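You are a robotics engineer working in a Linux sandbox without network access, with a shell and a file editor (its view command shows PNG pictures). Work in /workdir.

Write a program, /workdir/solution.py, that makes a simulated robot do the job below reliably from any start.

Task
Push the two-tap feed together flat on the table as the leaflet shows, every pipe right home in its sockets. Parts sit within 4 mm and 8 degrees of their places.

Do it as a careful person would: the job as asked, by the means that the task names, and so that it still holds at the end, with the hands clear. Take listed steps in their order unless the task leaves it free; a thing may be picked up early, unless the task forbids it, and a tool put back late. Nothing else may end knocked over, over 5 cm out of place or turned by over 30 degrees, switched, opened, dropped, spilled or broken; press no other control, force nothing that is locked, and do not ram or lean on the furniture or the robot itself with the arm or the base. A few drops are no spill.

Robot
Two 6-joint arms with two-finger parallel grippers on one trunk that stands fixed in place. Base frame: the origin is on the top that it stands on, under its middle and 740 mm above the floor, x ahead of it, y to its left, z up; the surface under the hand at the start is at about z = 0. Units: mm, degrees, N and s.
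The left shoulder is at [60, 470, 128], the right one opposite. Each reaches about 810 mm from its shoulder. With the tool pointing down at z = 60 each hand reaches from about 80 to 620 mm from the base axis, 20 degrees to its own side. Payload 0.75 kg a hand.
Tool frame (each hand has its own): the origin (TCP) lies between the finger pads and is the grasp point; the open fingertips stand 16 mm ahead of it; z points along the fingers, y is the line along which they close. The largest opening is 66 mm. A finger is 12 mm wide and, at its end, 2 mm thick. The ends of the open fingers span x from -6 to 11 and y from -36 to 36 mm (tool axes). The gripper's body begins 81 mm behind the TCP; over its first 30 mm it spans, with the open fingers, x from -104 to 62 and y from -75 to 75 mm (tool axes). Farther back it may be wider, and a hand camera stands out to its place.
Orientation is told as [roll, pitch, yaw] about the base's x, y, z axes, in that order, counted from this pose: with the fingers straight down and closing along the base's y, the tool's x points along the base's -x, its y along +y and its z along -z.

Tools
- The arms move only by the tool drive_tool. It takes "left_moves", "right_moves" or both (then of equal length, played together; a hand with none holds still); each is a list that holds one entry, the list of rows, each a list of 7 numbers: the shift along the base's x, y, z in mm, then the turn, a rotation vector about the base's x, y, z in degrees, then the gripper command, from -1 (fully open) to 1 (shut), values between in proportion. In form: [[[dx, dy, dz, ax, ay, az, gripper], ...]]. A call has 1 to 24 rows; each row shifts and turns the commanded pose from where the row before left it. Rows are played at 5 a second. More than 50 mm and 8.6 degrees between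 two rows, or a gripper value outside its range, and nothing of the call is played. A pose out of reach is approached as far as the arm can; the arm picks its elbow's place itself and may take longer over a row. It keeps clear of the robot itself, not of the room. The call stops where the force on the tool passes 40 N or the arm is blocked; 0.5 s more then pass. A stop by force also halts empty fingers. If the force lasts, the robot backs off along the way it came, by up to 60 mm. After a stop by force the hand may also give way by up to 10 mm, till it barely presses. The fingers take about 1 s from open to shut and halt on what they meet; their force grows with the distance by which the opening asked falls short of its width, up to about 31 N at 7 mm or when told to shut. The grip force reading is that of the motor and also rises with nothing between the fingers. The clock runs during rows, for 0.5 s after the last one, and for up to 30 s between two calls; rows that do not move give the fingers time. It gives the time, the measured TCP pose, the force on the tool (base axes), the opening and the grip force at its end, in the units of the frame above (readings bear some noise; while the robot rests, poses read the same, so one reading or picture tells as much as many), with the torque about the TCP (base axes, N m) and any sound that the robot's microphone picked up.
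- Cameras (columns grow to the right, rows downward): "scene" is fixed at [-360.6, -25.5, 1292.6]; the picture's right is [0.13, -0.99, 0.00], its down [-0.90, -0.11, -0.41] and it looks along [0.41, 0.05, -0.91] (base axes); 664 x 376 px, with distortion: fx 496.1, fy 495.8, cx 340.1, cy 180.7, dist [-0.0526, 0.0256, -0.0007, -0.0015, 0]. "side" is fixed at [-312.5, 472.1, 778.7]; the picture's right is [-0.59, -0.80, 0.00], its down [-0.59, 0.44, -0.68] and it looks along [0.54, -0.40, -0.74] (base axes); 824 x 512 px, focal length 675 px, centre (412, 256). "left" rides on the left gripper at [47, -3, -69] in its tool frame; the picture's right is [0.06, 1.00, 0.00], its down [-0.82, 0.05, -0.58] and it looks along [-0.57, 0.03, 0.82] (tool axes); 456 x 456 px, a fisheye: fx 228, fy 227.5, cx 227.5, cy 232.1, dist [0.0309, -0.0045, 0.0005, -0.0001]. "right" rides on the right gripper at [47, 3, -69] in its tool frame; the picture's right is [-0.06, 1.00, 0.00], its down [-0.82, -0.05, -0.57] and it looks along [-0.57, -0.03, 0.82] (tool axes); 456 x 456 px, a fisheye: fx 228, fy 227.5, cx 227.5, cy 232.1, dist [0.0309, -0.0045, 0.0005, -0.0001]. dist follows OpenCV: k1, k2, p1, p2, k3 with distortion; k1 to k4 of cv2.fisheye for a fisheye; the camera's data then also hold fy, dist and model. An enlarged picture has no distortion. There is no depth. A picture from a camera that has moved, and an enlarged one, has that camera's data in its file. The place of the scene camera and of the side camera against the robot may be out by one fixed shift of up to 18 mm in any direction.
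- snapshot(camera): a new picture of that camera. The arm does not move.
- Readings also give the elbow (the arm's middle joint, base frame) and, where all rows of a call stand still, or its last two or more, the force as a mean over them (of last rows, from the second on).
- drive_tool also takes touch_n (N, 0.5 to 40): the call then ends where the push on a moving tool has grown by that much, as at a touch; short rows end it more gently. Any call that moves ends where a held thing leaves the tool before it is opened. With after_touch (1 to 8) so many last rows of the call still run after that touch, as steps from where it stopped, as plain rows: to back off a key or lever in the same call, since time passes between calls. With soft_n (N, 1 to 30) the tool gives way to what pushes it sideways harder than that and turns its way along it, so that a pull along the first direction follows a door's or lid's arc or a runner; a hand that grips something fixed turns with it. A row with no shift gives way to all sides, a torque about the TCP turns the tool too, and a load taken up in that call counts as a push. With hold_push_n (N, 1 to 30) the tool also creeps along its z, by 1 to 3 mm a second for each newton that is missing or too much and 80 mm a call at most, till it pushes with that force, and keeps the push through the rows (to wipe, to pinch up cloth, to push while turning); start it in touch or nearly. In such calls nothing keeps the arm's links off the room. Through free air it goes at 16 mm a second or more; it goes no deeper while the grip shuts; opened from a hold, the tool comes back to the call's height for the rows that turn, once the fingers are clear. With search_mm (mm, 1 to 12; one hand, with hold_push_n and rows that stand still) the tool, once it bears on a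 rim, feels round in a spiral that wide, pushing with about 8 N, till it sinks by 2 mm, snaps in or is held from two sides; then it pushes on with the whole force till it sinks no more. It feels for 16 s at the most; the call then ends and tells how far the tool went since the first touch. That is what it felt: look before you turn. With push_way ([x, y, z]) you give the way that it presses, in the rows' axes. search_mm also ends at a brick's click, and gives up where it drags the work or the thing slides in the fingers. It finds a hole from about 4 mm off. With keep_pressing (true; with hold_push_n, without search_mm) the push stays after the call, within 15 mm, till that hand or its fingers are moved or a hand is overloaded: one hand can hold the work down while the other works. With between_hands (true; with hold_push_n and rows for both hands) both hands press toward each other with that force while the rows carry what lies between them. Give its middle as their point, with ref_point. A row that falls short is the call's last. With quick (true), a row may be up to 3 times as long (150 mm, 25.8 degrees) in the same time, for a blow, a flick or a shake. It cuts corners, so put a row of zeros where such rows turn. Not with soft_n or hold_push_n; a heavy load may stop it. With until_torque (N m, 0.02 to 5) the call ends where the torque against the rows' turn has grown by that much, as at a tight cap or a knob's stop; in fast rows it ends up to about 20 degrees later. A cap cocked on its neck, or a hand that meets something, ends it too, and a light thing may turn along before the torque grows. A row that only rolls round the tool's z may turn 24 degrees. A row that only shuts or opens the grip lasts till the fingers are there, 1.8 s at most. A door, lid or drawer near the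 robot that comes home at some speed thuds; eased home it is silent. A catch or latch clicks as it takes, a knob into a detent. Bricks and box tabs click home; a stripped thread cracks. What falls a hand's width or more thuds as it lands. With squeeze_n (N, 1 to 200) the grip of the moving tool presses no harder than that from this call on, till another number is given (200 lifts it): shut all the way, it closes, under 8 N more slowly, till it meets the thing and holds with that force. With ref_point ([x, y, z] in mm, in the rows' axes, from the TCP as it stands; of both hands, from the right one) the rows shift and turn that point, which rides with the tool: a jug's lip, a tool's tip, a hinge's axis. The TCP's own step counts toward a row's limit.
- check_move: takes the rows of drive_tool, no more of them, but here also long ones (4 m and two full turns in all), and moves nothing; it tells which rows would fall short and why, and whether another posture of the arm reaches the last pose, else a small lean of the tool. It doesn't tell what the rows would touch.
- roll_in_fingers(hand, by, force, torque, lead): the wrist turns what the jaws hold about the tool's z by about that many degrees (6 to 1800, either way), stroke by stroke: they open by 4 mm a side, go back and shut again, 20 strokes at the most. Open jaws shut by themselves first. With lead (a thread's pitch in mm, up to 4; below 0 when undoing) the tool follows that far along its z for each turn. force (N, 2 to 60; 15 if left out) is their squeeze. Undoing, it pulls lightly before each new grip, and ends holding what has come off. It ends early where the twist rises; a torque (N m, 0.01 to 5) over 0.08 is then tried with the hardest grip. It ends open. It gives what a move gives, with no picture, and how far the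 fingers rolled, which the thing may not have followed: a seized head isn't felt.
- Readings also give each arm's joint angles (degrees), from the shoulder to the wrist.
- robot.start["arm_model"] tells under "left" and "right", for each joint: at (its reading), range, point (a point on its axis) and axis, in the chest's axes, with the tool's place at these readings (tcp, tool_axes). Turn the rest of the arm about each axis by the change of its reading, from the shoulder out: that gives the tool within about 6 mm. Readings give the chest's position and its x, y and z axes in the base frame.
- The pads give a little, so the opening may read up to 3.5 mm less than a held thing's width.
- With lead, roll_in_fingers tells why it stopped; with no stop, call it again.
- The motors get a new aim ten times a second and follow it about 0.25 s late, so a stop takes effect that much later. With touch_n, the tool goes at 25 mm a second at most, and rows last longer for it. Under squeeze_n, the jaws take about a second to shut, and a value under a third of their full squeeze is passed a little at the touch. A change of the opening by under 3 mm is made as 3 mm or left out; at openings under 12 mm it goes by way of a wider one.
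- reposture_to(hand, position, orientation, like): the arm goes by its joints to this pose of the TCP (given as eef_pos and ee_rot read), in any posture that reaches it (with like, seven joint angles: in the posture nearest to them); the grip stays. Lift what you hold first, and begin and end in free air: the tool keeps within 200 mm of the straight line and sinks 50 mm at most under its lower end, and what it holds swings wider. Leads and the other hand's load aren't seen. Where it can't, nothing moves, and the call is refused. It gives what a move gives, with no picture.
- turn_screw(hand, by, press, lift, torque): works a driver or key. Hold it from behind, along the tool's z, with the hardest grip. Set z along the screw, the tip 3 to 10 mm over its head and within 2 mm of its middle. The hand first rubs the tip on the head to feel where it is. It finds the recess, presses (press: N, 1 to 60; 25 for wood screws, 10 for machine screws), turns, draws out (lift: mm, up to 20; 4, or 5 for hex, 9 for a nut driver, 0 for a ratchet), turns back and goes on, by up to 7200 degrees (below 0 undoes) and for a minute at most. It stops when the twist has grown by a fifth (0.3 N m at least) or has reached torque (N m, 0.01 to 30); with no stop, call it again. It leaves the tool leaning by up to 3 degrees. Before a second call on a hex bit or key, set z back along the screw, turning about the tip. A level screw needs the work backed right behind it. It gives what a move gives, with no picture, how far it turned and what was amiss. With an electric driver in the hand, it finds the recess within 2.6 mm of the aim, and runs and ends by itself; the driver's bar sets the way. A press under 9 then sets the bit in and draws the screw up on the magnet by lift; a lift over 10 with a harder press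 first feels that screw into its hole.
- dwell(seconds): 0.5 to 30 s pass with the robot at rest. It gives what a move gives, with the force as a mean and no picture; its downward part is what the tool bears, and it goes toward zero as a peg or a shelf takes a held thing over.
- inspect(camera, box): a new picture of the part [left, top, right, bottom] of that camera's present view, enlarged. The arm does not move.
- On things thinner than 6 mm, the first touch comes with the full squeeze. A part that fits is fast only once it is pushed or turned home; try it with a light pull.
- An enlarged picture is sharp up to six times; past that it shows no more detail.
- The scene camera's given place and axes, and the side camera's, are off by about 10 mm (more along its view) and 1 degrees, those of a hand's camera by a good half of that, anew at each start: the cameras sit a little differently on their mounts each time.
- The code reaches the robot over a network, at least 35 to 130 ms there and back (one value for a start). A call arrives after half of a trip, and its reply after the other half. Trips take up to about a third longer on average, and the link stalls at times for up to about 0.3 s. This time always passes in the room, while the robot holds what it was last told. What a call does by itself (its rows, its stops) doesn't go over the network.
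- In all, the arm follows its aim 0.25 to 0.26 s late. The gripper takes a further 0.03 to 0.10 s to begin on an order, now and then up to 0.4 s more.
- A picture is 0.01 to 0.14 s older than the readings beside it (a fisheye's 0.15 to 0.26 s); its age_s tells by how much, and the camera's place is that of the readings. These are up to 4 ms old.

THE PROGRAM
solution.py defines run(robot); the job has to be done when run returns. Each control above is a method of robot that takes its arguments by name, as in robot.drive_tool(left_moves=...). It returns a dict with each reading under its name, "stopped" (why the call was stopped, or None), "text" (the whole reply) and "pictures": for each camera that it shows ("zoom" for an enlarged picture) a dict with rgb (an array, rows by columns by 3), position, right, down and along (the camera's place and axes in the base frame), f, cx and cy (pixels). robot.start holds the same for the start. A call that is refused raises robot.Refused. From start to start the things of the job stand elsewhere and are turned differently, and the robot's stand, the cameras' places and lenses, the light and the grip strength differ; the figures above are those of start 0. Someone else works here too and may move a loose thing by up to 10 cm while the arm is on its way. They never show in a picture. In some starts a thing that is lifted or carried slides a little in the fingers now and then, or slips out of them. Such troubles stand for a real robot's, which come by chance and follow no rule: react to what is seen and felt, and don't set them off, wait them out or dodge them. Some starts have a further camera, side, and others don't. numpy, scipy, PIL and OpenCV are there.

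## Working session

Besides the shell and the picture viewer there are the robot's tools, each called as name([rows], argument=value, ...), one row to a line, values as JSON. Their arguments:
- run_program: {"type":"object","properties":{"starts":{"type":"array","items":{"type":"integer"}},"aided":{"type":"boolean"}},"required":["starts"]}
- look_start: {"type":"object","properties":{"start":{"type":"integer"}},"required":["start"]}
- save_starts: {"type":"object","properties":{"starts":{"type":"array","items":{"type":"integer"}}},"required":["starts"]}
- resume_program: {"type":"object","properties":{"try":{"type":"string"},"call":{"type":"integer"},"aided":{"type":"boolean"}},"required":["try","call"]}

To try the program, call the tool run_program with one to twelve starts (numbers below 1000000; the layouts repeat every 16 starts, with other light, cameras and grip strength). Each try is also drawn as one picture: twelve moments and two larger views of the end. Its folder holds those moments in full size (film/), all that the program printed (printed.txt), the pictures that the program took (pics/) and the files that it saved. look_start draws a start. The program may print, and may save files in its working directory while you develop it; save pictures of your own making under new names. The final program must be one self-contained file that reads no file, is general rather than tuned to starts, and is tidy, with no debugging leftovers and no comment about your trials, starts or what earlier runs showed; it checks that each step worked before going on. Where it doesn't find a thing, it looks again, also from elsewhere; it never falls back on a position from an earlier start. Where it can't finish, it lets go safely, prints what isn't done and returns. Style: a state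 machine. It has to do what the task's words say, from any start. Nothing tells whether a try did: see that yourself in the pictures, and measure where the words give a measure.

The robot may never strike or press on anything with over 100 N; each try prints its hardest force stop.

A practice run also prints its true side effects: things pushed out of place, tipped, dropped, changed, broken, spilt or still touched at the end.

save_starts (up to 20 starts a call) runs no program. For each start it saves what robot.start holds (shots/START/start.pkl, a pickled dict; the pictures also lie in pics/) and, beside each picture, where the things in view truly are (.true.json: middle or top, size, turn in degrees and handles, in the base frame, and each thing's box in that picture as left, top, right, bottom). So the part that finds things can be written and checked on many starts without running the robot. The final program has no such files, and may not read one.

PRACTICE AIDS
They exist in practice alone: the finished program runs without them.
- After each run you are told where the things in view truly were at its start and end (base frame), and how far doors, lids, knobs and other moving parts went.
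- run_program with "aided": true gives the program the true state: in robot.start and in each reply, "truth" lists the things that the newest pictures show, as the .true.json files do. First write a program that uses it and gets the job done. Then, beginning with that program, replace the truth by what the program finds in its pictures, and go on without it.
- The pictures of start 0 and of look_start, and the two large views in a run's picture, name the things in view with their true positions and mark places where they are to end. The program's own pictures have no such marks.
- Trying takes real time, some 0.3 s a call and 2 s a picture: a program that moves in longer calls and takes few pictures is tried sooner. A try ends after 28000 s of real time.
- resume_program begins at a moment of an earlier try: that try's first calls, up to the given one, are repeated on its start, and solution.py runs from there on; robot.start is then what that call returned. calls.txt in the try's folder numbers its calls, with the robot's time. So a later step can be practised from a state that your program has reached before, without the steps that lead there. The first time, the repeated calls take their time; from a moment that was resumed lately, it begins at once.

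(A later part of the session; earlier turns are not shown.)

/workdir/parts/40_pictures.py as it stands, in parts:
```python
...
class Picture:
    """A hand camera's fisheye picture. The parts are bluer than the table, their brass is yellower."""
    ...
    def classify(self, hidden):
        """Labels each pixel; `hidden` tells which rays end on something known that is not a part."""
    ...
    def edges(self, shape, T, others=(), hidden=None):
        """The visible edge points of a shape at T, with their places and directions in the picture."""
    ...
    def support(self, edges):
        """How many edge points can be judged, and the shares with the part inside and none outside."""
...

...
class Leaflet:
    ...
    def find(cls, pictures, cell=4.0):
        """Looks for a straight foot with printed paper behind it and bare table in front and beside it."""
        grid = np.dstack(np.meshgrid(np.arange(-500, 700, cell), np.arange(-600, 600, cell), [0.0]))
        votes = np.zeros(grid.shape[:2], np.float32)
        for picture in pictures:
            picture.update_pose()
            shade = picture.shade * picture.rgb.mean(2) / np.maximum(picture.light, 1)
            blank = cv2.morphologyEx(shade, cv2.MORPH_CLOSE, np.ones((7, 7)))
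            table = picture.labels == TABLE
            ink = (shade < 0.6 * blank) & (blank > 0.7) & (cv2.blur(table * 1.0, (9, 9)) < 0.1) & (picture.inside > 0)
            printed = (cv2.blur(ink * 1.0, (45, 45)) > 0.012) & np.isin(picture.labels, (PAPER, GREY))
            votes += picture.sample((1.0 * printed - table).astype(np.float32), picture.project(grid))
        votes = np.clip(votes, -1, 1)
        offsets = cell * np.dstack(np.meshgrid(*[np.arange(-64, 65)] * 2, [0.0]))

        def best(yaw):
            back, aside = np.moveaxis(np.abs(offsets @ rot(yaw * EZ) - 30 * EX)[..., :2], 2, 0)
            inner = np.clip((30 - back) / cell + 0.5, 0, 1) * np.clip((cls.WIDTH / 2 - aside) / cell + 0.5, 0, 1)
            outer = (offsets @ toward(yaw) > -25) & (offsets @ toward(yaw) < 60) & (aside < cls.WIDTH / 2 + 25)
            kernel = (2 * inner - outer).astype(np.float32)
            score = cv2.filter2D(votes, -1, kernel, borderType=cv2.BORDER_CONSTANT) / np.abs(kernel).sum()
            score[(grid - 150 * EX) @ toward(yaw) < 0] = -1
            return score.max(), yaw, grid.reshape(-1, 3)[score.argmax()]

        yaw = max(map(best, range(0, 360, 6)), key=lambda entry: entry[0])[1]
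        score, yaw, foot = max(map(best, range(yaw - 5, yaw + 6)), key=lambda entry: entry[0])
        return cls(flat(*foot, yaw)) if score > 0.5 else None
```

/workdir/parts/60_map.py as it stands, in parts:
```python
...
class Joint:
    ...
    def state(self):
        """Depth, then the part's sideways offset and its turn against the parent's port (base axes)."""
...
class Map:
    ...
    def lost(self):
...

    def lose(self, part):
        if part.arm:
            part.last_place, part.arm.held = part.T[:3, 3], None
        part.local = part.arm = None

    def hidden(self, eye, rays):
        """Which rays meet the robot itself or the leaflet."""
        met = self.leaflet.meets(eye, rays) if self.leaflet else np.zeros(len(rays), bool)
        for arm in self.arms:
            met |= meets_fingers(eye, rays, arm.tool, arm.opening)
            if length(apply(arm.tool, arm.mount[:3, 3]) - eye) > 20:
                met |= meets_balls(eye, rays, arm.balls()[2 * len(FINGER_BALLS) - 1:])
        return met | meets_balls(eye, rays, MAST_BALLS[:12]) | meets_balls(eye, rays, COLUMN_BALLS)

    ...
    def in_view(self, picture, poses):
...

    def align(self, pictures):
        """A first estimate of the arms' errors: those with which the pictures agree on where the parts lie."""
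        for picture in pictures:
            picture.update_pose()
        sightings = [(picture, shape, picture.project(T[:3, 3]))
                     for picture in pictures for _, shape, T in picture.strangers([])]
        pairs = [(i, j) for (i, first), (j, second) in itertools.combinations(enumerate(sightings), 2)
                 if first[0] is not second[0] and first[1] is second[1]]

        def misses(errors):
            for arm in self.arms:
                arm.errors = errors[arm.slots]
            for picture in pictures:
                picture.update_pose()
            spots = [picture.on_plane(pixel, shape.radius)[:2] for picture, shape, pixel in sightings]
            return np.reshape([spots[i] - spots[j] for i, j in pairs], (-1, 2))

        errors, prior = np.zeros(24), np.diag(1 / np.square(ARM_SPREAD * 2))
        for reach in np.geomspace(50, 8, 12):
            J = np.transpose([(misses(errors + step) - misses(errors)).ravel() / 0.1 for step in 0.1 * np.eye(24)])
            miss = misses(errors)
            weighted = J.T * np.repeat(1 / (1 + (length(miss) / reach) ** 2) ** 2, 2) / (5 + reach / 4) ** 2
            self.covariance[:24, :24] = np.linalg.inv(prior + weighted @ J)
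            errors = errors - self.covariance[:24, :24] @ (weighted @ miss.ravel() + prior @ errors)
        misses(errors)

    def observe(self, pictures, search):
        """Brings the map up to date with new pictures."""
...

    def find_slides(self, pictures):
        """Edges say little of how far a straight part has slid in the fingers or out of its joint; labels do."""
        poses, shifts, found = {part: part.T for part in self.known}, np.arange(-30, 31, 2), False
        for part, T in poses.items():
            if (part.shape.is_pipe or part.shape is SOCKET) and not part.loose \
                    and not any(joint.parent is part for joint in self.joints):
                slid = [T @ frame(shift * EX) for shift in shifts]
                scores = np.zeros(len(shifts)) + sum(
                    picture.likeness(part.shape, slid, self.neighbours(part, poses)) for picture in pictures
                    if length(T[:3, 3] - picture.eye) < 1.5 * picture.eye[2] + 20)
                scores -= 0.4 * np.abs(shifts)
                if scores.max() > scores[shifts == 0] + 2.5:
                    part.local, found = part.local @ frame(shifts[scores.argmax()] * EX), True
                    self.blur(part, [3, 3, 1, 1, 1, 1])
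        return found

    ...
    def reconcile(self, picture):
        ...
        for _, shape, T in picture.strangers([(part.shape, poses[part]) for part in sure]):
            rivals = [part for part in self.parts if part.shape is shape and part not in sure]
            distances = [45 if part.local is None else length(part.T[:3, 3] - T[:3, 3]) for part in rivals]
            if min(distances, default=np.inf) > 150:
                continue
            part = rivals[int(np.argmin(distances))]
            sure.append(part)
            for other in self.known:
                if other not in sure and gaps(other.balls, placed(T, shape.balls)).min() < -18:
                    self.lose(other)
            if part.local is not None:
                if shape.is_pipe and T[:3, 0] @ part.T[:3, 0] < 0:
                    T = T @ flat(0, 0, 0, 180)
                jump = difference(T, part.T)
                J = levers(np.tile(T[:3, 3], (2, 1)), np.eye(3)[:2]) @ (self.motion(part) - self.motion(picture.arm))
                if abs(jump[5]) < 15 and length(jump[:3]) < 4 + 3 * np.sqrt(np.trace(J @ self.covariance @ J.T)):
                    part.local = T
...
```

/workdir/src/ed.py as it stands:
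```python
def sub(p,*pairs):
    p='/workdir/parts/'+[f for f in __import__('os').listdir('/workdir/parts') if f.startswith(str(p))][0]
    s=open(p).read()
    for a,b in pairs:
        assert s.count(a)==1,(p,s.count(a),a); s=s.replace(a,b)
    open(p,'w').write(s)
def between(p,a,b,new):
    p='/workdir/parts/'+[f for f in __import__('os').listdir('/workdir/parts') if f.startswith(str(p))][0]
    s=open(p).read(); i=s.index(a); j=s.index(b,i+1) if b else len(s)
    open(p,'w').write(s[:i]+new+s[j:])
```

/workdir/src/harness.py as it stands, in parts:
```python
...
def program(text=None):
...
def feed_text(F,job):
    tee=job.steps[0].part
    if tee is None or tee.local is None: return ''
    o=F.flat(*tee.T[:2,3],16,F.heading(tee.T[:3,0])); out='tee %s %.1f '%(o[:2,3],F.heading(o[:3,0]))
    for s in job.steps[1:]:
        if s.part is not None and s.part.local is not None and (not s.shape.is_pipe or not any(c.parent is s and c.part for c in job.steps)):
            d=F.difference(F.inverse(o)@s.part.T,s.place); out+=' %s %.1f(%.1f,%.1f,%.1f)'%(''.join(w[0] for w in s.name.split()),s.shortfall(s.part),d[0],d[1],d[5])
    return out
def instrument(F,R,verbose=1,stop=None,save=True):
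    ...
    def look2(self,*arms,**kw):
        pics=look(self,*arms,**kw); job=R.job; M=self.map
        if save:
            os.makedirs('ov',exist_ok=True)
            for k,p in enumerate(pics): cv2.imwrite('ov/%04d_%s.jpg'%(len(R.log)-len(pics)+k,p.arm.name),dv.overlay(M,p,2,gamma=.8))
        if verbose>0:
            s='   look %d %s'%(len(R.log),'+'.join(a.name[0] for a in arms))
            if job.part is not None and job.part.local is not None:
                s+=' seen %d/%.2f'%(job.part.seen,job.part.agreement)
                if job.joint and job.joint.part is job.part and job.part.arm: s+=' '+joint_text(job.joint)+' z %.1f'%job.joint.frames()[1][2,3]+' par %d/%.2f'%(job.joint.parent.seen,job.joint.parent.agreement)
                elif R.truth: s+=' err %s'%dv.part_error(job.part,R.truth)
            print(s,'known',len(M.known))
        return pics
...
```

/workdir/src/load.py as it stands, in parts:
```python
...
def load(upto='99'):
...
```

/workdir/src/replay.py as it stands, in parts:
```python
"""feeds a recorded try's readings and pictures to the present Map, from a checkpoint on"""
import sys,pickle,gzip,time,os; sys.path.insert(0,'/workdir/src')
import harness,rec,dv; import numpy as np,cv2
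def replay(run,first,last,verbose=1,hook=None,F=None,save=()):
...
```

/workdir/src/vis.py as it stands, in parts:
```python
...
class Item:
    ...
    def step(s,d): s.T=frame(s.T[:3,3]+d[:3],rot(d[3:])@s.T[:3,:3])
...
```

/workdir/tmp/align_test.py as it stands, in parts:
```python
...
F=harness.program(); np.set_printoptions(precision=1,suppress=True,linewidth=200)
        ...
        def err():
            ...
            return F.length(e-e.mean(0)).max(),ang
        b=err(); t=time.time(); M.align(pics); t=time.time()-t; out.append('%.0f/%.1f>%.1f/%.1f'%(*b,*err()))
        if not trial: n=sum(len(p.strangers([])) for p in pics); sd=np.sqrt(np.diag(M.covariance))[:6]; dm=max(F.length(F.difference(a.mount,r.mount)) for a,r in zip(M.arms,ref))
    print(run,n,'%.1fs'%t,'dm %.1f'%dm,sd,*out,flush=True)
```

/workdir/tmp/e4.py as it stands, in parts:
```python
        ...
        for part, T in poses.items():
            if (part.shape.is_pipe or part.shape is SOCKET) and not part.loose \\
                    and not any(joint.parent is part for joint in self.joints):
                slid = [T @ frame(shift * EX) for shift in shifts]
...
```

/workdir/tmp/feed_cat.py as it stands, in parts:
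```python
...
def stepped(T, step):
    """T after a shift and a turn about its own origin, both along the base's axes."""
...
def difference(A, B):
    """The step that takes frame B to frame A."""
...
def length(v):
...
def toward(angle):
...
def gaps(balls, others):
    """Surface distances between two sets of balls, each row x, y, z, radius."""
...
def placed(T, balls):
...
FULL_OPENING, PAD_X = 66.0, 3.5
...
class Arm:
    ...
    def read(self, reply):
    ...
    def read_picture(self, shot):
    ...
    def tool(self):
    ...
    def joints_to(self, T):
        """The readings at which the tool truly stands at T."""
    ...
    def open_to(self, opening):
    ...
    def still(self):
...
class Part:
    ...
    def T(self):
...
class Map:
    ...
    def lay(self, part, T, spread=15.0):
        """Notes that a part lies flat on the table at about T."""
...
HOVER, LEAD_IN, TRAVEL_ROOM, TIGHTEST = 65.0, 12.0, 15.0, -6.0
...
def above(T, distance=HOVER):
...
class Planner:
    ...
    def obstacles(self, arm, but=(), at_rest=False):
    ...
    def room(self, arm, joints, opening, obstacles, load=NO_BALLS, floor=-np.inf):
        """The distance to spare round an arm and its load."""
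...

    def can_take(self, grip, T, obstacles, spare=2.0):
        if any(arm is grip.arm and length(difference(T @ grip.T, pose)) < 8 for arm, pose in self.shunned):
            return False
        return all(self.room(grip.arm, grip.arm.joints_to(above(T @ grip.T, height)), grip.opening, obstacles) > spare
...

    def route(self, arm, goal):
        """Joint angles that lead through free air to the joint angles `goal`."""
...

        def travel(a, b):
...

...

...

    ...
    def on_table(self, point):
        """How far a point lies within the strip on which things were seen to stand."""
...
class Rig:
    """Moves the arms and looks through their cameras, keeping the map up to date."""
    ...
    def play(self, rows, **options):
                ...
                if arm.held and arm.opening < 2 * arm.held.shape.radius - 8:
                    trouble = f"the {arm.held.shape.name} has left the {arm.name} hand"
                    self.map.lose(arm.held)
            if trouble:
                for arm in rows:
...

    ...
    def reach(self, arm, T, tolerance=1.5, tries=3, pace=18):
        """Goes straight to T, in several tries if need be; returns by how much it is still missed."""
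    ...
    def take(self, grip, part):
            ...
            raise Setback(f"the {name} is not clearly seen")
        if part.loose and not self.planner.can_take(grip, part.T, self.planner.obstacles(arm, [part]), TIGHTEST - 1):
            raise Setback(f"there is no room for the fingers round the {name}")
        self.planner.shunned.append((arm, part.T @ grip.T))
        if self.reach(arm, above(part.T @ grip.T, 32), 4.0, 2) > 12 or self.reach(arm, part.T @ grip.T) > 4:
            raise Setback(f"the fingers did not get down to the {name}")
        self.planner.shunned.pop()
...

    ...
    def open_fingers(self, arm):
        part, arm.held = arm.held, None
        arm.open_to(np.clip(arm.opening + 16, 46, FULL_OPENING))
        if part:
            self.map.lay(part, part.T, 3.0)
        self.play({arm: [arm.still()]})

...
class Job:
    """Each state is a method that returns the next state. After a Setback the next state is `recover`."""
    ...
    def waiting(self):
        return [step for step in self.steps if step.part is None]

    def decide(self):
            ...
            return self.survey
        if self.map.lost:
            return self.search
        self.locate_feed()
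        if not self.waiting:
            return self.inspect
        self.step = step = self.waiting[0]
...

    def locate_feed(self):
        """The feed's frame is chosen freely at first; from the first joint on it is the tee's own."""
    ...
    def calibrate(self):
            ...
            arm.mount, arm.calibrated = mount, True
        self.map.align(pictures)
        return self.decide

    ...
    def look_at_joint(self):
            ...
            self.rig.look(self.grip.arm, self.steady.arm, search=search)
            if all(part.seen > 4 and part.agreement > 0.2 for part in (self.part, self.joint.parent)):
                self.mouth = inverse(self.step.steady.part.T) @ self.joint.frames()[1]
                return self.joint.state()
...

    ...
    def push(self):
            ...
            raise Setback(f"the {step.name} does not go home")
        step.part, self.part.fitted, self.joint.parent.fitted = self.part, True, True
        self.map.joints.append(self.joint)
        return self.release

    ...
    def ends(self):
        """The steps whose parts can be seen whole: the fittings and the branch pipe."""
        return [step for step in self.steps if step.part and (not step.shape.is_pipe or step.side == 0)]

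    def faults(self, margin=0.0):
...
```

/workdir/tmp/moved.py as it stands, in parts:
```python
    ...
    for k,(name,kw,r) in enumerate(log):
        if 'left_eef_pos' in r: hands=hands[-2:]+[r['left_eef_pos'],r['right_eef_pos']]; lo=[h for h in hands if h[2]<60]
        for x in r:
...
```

```bash
cd /workdir; cat > tmp/e13.py <<'E'
import sys; sys.path.insert(0,'/workdir/src')
from ed import *
sub(60,('errors, prior = np.zeros(24), np.diag(1 / np.square(ARM_SPREAD * 2))','errors, prior = np.concatenate([arm.errors for arm in self.arms]), np.diag(1 / np.square(ARM_SPREAD * 2))'),
('np.geomspace(50, 8, 12)','np.geomspace(start, 6, 10)'),('(5 + reach / 4) ** 2','(3 + reach / 4) ** 2'),('def align(self, pictures):','def align(self, pictures, start):'))
sub(90,('        self.map.align(pictures)\n','        for start in (50, 15):\n            self.map.align(pictures, start)\n'))
E
python tmp/e13.py; python - <<'E'
s=open('/workdir/tmp/align_test.py').read()
s=s.replace("M.align(pics);","M.align(pics,50); M.align(pics,15);")
s=s.replace("        if not trial: n=","""        lost=[0]; lose=M.lose; M.lose=lambda p:(lost.__setitem__(0,lost[0]+1),lose(p)); ag=[]
        ke=[p for p in P if p[0]>ks][0][0]
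        for name,kw,r in log[ks:ke]:
            if name=='drive_tool':
                for a in M.arms: a.read(r); a.joints=a.joints+add[a]
            if name=='snapshot':
                a=M.arms[int(kw['camera']=='right')]; s=dict(r['pictures'][a.name]); s['rgb']=cv2.imdecode(s['rgb'],1); a.read_picture(s); a.joints=a.joints+add[a]
                p=F.Picture(s,a); p.classify(M.hidden); M.observe([p],F.SEARCH); ag.append(sum(q.seen for q in M.parts)/max(1,sum(q.seen/q.agreement for q in M.parts if q.seen)))
        out[-1]+='>%.1f/%.1f k%d l%d a%.2f |'%(*err(),len(M.known),lost[0],min(ag))
        if not trial: n=""").replace("'dm %.1f'%dm,sd,","")
open('/workdir/tmp/align_test.py','w').write(s)
E
(OMP_NUM_THREADS=1 python tmp/align_test.py 3 031_start{30,29,31,1013,2002,3008} 022_start{1,5,8} > tmp/o1.txt 2>&1 &  OMP_NUM_THREADS=1 python tmp/align_test.py 3 024_start{2,3,4,6,7,9,10,11} > tmp/o2.txt 2>&1; wait); cat tmp/o1.txt tmp/o2.txt
```

```text
031_start30 45 6.4s 16/7.3>2.9/1.1>2.9/0.9 k10 l0 a0.62 | 14/5.2>2.6/0.9>2.6/0.8 k10 l0 a0.62 | 35/5.2>3.1/0.8>2.7/0.7 k10 l0 a0.62 |
031_start29 40 4.9s 11/3.7>2.4/0.6>1.3/0.4 k9 l0 a0.77 | 15/3.8>2.8/0.8>2.2/0.6 k9 l0 a0.77 | 17/9.0>1.6/0.8>1.1/0.3 k9 l0 a0.77 |
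031_start31 46 6.1s 25/6.3>4.6/1.2>2.9/0.7 k10 l0 a0.59 | 12/4.5>4.4/1.5>3.7/0.8 k10 l0 a0.59 | 23/6.0>3.0/0.6>2.0/0.6 k10 l0 a0.58 |
031_start1013 47 6.5s 7/4.2>4.1/0.7>2.8/0.6 k10 l0 a0.67 | 17/5.5>3.1/1.0>2.6/0.7 k10 l0 a0.66 | 16/9.3>2.6/0.6>1.9/0.5 k10 l0 a0.66 |
031_start2002 33 4.4s 4/2.8>2.3/0.9>2.6/0.4 k9 l0 a0.74 | 23/5.7>2.7/1.4>2.5/0.4 k9 l0 a0.74 | 21/5.3>3.3/1.5>3.2/0.6 k10 l0 a0.75 |
031_start3008 45 6.3s 14/3.9>1.6/0.5>0.8/0.3 k10 l0 a0.75 | 15/6.8>2.7/0.7>2.5/0.8 k10 l0 a0.75 | 20/6.7>2.5/0.6>2.4/0.7 k10 l0 a0.75 |
022_start1 38 5.7s 16/6.0>1.7/0.6>2.6/0.4 k10 l0 a0.76 | 18/5.5>1.9/0.7>2.4/0.3 k10 l0 a0.76 | 27/6.1>2.1/0.7>2.6/0.4 k10 l0 a0.76 |
022_start5 52 6.7s 7/4.2>1.5/0.3>0.8/0.2 k10 l0 a0.65 | 25/6.6>1.1/0.4>1.0/0.3 k10 l0 a0.65 | 17/5.7>1.3/0.4>0.9/0.2 k10 l0 a0.65 |
022_start8 40 5.6s 10/4.1>3.1/0.8>2.3/0.5 k10 l0 a0.80 | 43/6.6>4.3/0.9>2.4/0.5 k10 l0 a0.79 | 23/6.3>3.4/0.7>2.3/0.5 k10 l0 a0.79 |
024_start2 38 5.7s 3/2.4>1.8/0.7>1.9/0.5 k10 l0 a0.75 | 12/4.8>2.7/1.4>2.5/0.5 k10 l0 a0.75 | 29/4.5>1.8/0.6>2.5/0.5 k10 l0 a0.75 |
024_start3 39 4.9s 15/5.9>1.7/0.9>1.6/0.4 k10 l0 a0.74 | 14/3.5>2.6/0.8>3.2/0.7 k10 l0 a0.74 | 18/9.1>2.2/1.0>0.9/0.3 k10 l0 a0.75 |
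024_start4 45 6.8s 13/4.4>2.7/1.0>3.0/0.6 k10 l0 a0.75 | 15/4.7>4.9/1.6>4.2/0.9 k10 l0 a0.75 | 26/7.1>2.5/1.0>2.6/0.7 k10 l0 a0.75 |
024_start6 47 6.4s 9/2.5>2.3/0.6>1.2/0.3 k10 l0 a0.77 | 15/5.1>2.0/1.1>1.5/0.4 k10 l0 a0.77 | 16/8.9>1.0/0.4>0.9/0.2 k10 l0 a0.77 |
024_start7 43 5.6s 14/4.3>2.4/0.7>2.4/0.5 k9 l0 a0.77 | 25/5.8>3.1/1.0>2.4/0.5 k9 l0 a0.77 | 24/5.2>2.1/0.6>1.9/0.4 k9 l0 a0.77 |
024_start9 51 7.4s 10/3.2>1.4/0.4>1.9/0.4 k10 l0 a0.64 | 16/6.8>1.9/0.7>2.3/0.7 k10 l0 a0.70 | 22/6.8>2.5/0.7>2.3/0.7 k10 l0 a0.70 |
024_start10 56 7.7s 15/7.7>4.5/0.9>3.5/0.9 k10 l0 a0.75 | 14/5.6>5.4/1.0>4.4/0.8 k10 l0 a0.75 | 30/6.4>5.7/1.2>4.7/0.8 k10 l0 a0.75 |
024_start11 49 6.3s 10/4.3>1.1/0.6>1.3/0.3 k10 l0 a0.74 | 25/6.7>1.5/0.4>1.5/0.3 k10 l0 a0.74 | 17/5.9>1.3/0.5>1.5/0.3 k10 l0 a0.74 |
```

```bash
cd /workdir; cat > tmp/t5.py <<'E'
import sys,pickle,gzip; sys.path[:0]=['src','tmp']
import harness,numpy as np
F=harness.program(); np.set_printoptions(precision=1,suppress=True,linewidth=200)
for run in sys.argv[1:]:
    start,log=pickle.load(open(f'runs/{run}/rec.pkl','rb'))
    for k,(n,kw,r) in enumerate(log):
        key=[x for x in r if 'out of reach' in x]
        if key:
            print(run,k+1,key,r[key[0]]); side='right' if 'right' in key[0] else 'left'
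            prev=[x for x in log[:k] if x[0]=='drive_tool'][-1][2]
            for q in (prev,r): print('  ',q[side+'_eef_pos'],q[side+'_ee_rot'],q[side+'_joint angles'],'other',q[('left' if side=='right' else 'right')+'_eef_pos'])
            rows=np.array(kw[side+'_moves'][0]); print('  rows',len(rows),rows.sum(0))
E
python tmp/t5.py 031_start29 031_start1013 024_start{2,3,4,6,7,9,10,11}; grep -h Setback runs/024_*/log.txt runs/022_start{1,5,8}/log.txt | sort | uniq -c
```

```text
031_start29 56 ['right hand out of reach, approached as far as the arm can'] row 7 (row 7: the arm would meet the robot's body; short by 18.0 mm and 0.0 degrees)
   [-139.6, -122.0, 207.0] [-1.0, 7.8, 36.0] [116.1, 9.5, 0.0, 82.2, 7.5, 90.6, 79.9] other [234.0, 349.6, 180.1]
   [-161.2, -95.8, 147.1] [-0.1, 9.1, 56.5] [117.0, 18.9, 0.0, 80.4, 7.9, 85.4, 59.5] other [234.0, 349.6, 180.1]
  rows 12 [ 13.6  40.9 -84.2   0.1   1.3  20.4 -12. ]
031_start1013 193 ['right hand out of reach, approached as far as the arm can'] row 2 (row 2: the arm would meet the robot's body; short by 4.0 mm and 0.0 degrees)
   [46.5, -292.3, 46.0] [-1.6, 23.6, 1.9] [70.4, -15.5, 0.0, 148.4, 24.7, 60.3, 53.2] other [226.2, 341.0, 176.1]
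   [33.3, -293.1, 21.8] [-1.2, 23.8, 2.1] [73.7, -11.5, 0.0, 151.4, 28.3, 52.8, 51.5] other [226.2, 341.0, 176.1]
  rows 6 [-15.   -0.2 -28.6   0.4  -0.    0.2  -2.4]
024_start7 56 ['right hand out of reach, approached as far as the arm can'] row 1 (row 1: the arm would meet the robot's body; short by 12.0 mm and 3.0 degrees)
   [-132.5, -122.6, 207.8] [-2.8, 9.0, 36.0] [114.8, 10.2, 0.0, 81.3, 8.3, 93.0, 78.6] other [230.1, 343.4, 177.8]
   [-144.3, -122.3, 204.0] [-2.7, 9.2, 39.4] [116.3, 11.6, 0.0, 80.1, 8.4, 93.0, 76.7] other [230.1, 343.4, 177.8]
  rows 12 [ 14.1  39.1 -84.5  -0.3   2.3  20.2 -12. ]
024_start10 555 ['left hand out of reach, approached as far as the arm can'] row 1 (row 1: the arm would meet the robot's body; short by 4.0 mm and 1.0 degrees)
   [61.4, 107.6, 29.8] [-0.3, 29.6, 175.4] [105.3, 16.3, 0.0, 114.5, -34.0, 60.3, -59.2] other [176.7, 85.0, 22.8]
   [61.7, 107.2, 30.0] [-0.2, 29.7, 175.3] [105.3, 16.3, 0.0, 114.5, -34.1, 60.3, -59.2] other [176.7, 85.0, 22.8]
  rows 5 [ 1.4 -2.5 -1.3 -0.2 -0.4  0.4  5. ]
      1 Setback: a move was cut short: left hand out of reach, approached as far as the arm can
      4 Setback: a move was cut short: right hand out of reach, approached as far as the arm can
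      1 Setback: the branch pipe does not go on
      2 Setback: the joint of the left elbow is not clearly seen
      1 Setback: the left elbow does not go on
      1 Setback: the left short pipe does not go home
```

```bash
cd /workdir; cat > tmp/e14.py <<'E'
import sys; sys.path.insert(0,'/workdir/src')
from ed import *
between(60,'    def lose(self, part):','    def hidden(self','''    def detach(self, arm):
        """Notes that the fingers no longer hold their part, and returns it."""
        part, arm.held = arm.held, None
        part.last_place = part.T[:3, 3]
        self.lay(part, part.T, 3.0)
        return part

    def join(self, joint):
        self.joints.append(joint)
        joint.part.fitted = joint.parent.fitted = True

    def lose(self, part):
        """Forgets where a part is, and that it was in the feed."""
        part.local, self.joints = None, [joint for joint in self.joints if joint.part is not part]
        for other in self.parts:
            other.fitted = any(other in (joint.part, joint.parent) for joint in self.joints)

    def bears(self, part):
        return any(joint.parent is part for joint in self.joints)

''')
between(60,'        for picture in pictures:\n            poses = {part: part.T for part in self.known}\n            for part in self.in_view(picture, poses):\n                near','    def find_slides','''        for picture in pictures:
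            self.forget_absent(picture, newcomers)
        for joint in self.joints:
            if joint.state()[0] < 2 and not joint.part.arm and not self.bears(joint.part):
                self.lose(joint.part)

    def forget_absent(self, picture, newcomers):
        """Loses the parts that a near picture does not show where the map has them."""
        poses = {part: part.T for part in self.known}
        for part in self.in_view(picture, poses):
            if part.arm or self.bears(part) or length(part.T[:3, 3] - picture.eye) > 1.7 * picture.eye[2]:
                continue
            inside = picture.support(self.edges(picture, part, poses))[1]
            if inside < (0.25 if part.fitted else 0.55) or part in newcomers and part.agreement < 0.4:
                self.lose(part)

''')
sub(60,('''not part.loose \\
                    and not any(joint.parent is part for joint in self.joints):''','''not part.loose and not self.bears(part):'''),
('''                if other not in sure and gaps(''','''                if other not in sure and gaps('''))
sub(80,('''                    trouble = f"the {arm.held.shape.name} has left the {arm.name} hand"
                    self.map.lose(arm.held)
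''','''                    part = self.map.detach(arm)
                    trouble = f"the {part.shape.name} has left the {arm.name} hand"
                    if not part.fitted:
                        self.map.lose(part)
'''),('''        part, arm.held = arm.held, None
        arm.open_to(np.clip(arm.opening + 16, 46, FULL_OPENING))
        if part:
            self.map.lay(part, part.T, 3.0)
''','''        if arm.held:
            self.map.detach(arm)
        arm.open_to(np.clip(arm.opening + 16, 46, FULL_OPENING))
'''),
('not self.planner.can_take(grip, part.T, self.planner.obstacles(arm, [part]), TIGHTEST - 1)','not self.planner.has_room(grip, part.T, self.planner.obstacles(arm, [part]), TIGHTEST - 1)'),
('''        self.planner.shunned.append((arm, part.T @ grip.T))
        if self.reach(arm, above(part.T @ grip.T, 32), 4.0, 2) > 12 or self.reach(arm, part.T @ grip.T) > 4:
''','''        pose = part.T @ grip.T
        self.planner.shunned.append((arm, pose))
        if self.reach(arm, above(pose, 32), 4, 2) > 12 or self.reach(arm, pose) > 3 and self.reach(arm, pose, 3) > 4:
'''))
between(70,'    def can_take(self','    def route(','''    def has_room(self, grip, T, obstacles, spare):
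        return all(self.room(grip.arm, grip.arm.joints_to(above(T @ grip.T, height)), grip.opening, obstacles) > spare
                   for height in (0, HOVER, 15, 35))

    def can_take(self, grip, T, obstacles, spare=2.0):
        """Whether a grip has room on a part at T, and has not failed to get there before."""
        failed = any(arm is grip.arm and length(difference(T @ grip.T, pose)) < 8 for arm, pose in self.shunned)
        return not failed and self.has_room(grip, T, obstacles, spare)

''')
sub(90,('''        step.part, self.part.fitted, self.joint.parent.fitted = self.part, True, True
        self.map.joints.append(self.joint)
''','''        step.part = self.part
        self.map.join(self.joint)
'''),
('''        return [step for step in self.steps if step.part is None]
''','''        return [step for step in self.steps if step.part is None]
'''),
('''        if self.map.lost:
            return self.search
''','''        for step in self.steps[1:]:
            if step.part and not step.part.fitted:
                step.part, self.checked = None, False
        if self.map.lost:
            return self.search
'''))
E
python tmp/e14.py; cat > tmp/t6.py <<'E'
import sys,pickle,gzip; sys.path[:0]=['src','tmp']
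import harness,numpy as np,cv2,replay,dv
F=harness.program(); np.set_printoptions(precision=2,suppress=True,linewidth=200)
for run in sys.argv[1:]:
    S=[]
    def hook(k,M,pics,truth):
        poses={p:p.T for p in M.known}
        for pic in pics:
            for p in M.in_view(pic,poses):
                if p.fitted and not p.arm and not M.bears(p) and F.length(p.T[:3,3]-pic.eye)<1.7*pic.eye[2]:
                    n,i,o=pic.support(M.edges(pic,p,poses))
                    if n: S.append((round(i,2),int(n),k,p.shape.name))
    replay.replay(run,160,1200,0,hook,F); print(len(S),sorted(S)[:4])
E
(OMP_NUM_THREADS=1 python tmp/t6.py 031_start{29,1013} 024_start10 > tmp/o1.txt 2>&1 &  OMP_NUM_THREADS=1 python tmp/t6.py 031_start{31,3008} 024_start11 > tmp/o2.txt 2>&1; wait); cat tmp/o1.txt tmp/o2.txt | sed 's/np.float64//g'
```

```text
031_start29 128 looks; agree [0.0, 0.0, 0.0] worst [0.0, 0.0, 0.0] time 0.2
135 [((0.83), 41, 330, 'elbow'), ((0.84), 56, 629, 'socket'), ((0.85), 20, 162, 'long pipe'), ((0.85), 34, 637, 'socket')]
031_start1013 144 looks; agree [0.0, 0.0, 0.0] worst [0.0, 0.0, 0.0] time 0.2
166 [((0.94), 63, 610, 'socket'), ((0.96), 24, 732, 'socket'), ((0.96), 25, 773, 'socket'), ((0.96), 56, 698, 'socket')]
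024_start10 226 looks; agree [0.62, 0.74, 0.79] worst [2.2, 3.2, 4.9] time 0.2
234 [((0.89), 27, 1085, 'socket'), ((0.89), 28, 1035, 'socket'), ((0.92), 52, 1002, 'socket'), ((0.94), 62, 1081, 'socket')]
031_start31 128 looks; agree [0.0, 0.0, 0.0] worst [0.0, 0.0, 0.0] time 0.2
147 [((0.89), 46, 621, 'socket'), ((0.91), 47, 626, 'socket'), ((0.92), 61, 677, 'socket'), ((0.94), 62, 703, 'socket')]
031_start3008 151 looks; agree [0.0, 0.0, 0.0] worst [0.0, 0.0, 0.0] time 0.2
143 [((0.94), 62, 564, 'socket'), ((0.94), 62, 652, 'socket'), ((0.94), 62, 657, 'socket'), ((0.94), 62, 682, 'socket')]
024_start11 204 looks; agree [0.72, 0.76, 0.81] worst [1.4, 2.6, 3.9] time 0.2
236 [((0.52), 21, 670, 'elbow'), ((0.86), 42, 1066, 'socket'), ((0.88), 60, 996, 'socket'), ((0.89), 53, 1000, 'socket')]
```

```bash
cd /workdir; cat > tmp/e15.py <<'E'
import sys; sys.path.insert(0,'/workdir/src')
from ed import *
sub(90,('''            if all(part.seen > 4 and part.agreement > 0.2 for part in (self.part, self.joint.parent)):
''','''            if self.joint.parent.local is None:
                break
            if all(part.seen > 4 and part.agreement > 0.2 for part in (self.part, self.joint.parent)):
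'''),
('''        return [step for step in self.steps if step.part and (not step.shape.is_pipe or step.side == 0)]
''','''        return [step for step in self.steps
                if step.part and step.part.fitted and (not step.shape.is_pipe or step.side == 0)]
'''),
('''        self.locate_feed()
        self.checked = True
''','''        if self.map.lost:
            return self.decide
        self.locate_feed()
        self.checked = True
'''))
E
python tmp/e15.py; python - <<'E'
s=open('/workdir/src/harness.py').read()
s=s.replace("job.joint.part is job.part and job.part.arm:","job.joint.part is job.part and job.part.arm and job.joint.parent.local is not None:")
s=s.replace("if s.part is not None and s.part.local is not None and (not","if s.part is not None and s.part.local is not None and s.steady.part is not None and s.steady.part.local is not None and (not")
open('/workdir/src/harness.py','w').write(s)
E
cat > src/chaos.py <<'E'
"""practice troubles: parts dropped in mid-carry, and parts that are not where the map has them"""
import numpy as np
def chaos(p_drop=.25,p_move=.2,most_drops=4,most_moves=3):
    def patch(F,R):
        rng=np.random.default_rng(int(abs(R.start['left_eef_pos'][0])*1000+R.start['pictures']['left']['rgb'].sum())); n=dict(d=0,m=0)
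        play=F.Rig.play
        def play2(self,rows,**kw):
            for arm,own in rows.items():
                if arm.held and not arm.held.fitted and len(own)>=9 and arm.tool[2,3]>60 and F.length(np.sum(own,0)[:2])>50 and n['d']<most_drops and rng.random()<p_drop:
                    n['d']+=1; k=int(rng.integers(0,len(own)-7)); own=[list(r) for r in own]
                    for r in own[k:k+3]: r[6]=-.4
                    rows={arm:own[:k+4]+[arm.still()]*4}; print('CHAOS drop',arm.held.shape.name,'call',len(R.log))
            return play(self,rows,**kw)
        F.Rig.play=play2
        decide=F.Job.decide
        def decide2(self):
            M=self.map
            if M.leaflet and not M.lost and self.origin is not None and self.waiting and n['m']<most_moves and rng.random()<p_move:
                step=self.waiting[0]; c=[p for p in M.known if p.loose and p.shape is step.shape]
                p=max(c,key=lambda p:step.side*p.T[1,3])
                for _ in range(50):
                    T=F.stepped(p.T,np.r_[rng.uniform(20,100)*F.toward(rng.uniform(0,360)),0,0,rng.uniform(-60,60)])
                    if F.gaps(F.placed(T,p.shape.balls),np.vstack([F.FIXED_BALLS]+[q.balls for q in M.known if q is not p])).min()>10 and self.planner.on_table(T[:2,3])>0:
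                        print('CHAOS move',p.shape.name,F.difference(T,p.T)[[0,1,5]].round(),'call',len(R.log)); p.local=T; p.last_place=T[:3,3]; n['m']+=1; break
            return decide(self)
        F.Job.decide=decide2
    return patch
E
cat > solution.py <<'E'
import sys; sys.path.insert(0,'/workdir/src')
import harness,chaos
def run(robot): harness.run(robot,verbose=2,patch=chaos.chaos())
E
cp solution.py tmp/chaos_solution.py; cat tmp/mock.py | head -60
```

```text
"""runs the job's logic without robot or vision"""
import sys,io,contextlib; sys.path.insert(0,'tmp')
import plan; from plan import *
F=plan.F=load.load('99')
class Rob:
    class Refused(Exception): pass
def run(n,verbose=False,jitter=0,seed=0):
    M,T=setup(n); rng=np.random.default_rng(seed)
    if jitter:
        for p in M.known:
            for _ in range(20):
                old=p.local; p.local=F.stepped(old,np.r_[rng.normal(0,jitter,2),0,0,0,rng.normal(0,jitter)])
                if F.gaps(p.balls,np.vstack([F.FIXED_BALLS]+[o.balls for o in M.known if o is not p])).min()>18 and M.leaflet.gap(p.balls)>30: break
                p.local=old
    r=Rob(); r.start=pickle.load(open(f'shots/{n}/start.pkl','rb')); job=F.Job(r)
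    rig=job.rig; job.map=rig.map=M; job.arms=rig.arms=M.arms; job.planner=rig.planner=F.Planner(M)
    log=[]; worst=[0]
    for a in M.arms:
        a.calibrated=True; a.joints=F.resting(a)
        def rows(path,pace,a=a): return [('to',path[-1])]
        a.rows=rows
    def play(rows):
        for a,rr in rows.items():
            if rr[0][0]=='to':
                q=rr[0][1]; old=a.joints; a.joints=q; worst[0]=max(worst[0],q[1])
                if a.held and job.joint and job.joint.part is a.held and not a.held.fitted and F.length(job.joint.state()[1])<3 and job.joint.state()[0]>job.step.depth: a.joints=a.joints_to(job.aim(job.step.depth))
            a.opening=(1-a.grip)*33
            if a.grip==1:
                p=min(M.known,key=lambda p:F.length(p.balls[:,:3]-a.tool[:3,3]).min()-2*p.shape.radius); a.opening=2*p.shape.radius-1.2
    def look(*arms,**k):
        for p in M.known: p.seen,p.agreement=99,1
        if job.joint and job.joint.parent.shape.is_pipe: job.joint.parent.local[2,3]=18
    rig.play=lambda rows,**k:play(rows); rig.look=look; rig.relax=lambda *a:None
    for name in 'clear relay carry fetch nudge recover lay_down inspect'.split():
        def w(f=getattr(job,name),name=name):
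            log.append(name[:3]+(job.grip.arm.name[0].upper() if name in('carry','fetch') else ''))
            if verbose: print(name,job.step.name,job.part.shape.name,job.part.T[:2,3],job.goal[:2,3])
            if name=='inspect':
                for s in job.steps: s.part.local[2,3]=16
            return f()
        setattr(job,name,w)
    t=time.time(); out=io.StringIO()
    with contextlib.redirect_stdout(sys.stdout if verbose else out): job.run(job.decide)
    print(n,'X0 %.0f'%job.origin[0,3],'carries',sum(l.startswith('car') for l in log),'j2max %.0f'%worst[0],'%.0fs'%(time.time()-t),[x[:60] for x in sorted(set(out.getvalue().split('\n')))[1:]],flush=True)
if __name__=='__main__':
    for n in map(int,sys.argv[3:]): run(n,sys.argv[1]=='v',float(sys.argv[2]))
```

```bash
cd /workdir && ls && wc -l parts/*.py
```

```text
parts
pics
runs
shots
solution.py
src
start0
tmp
   82 parts/10_geometry.py
   54 parts/20_kinematics.py
  104 parts/30_shapes.py
  305 parts/40_pictures.py
   82 parts/50_arm.py
  337 parts/60_map.py
  241 parts/70_planning.py
  147 parts/80_rig.py
  408 parts/90_job.py
 1760 total
```

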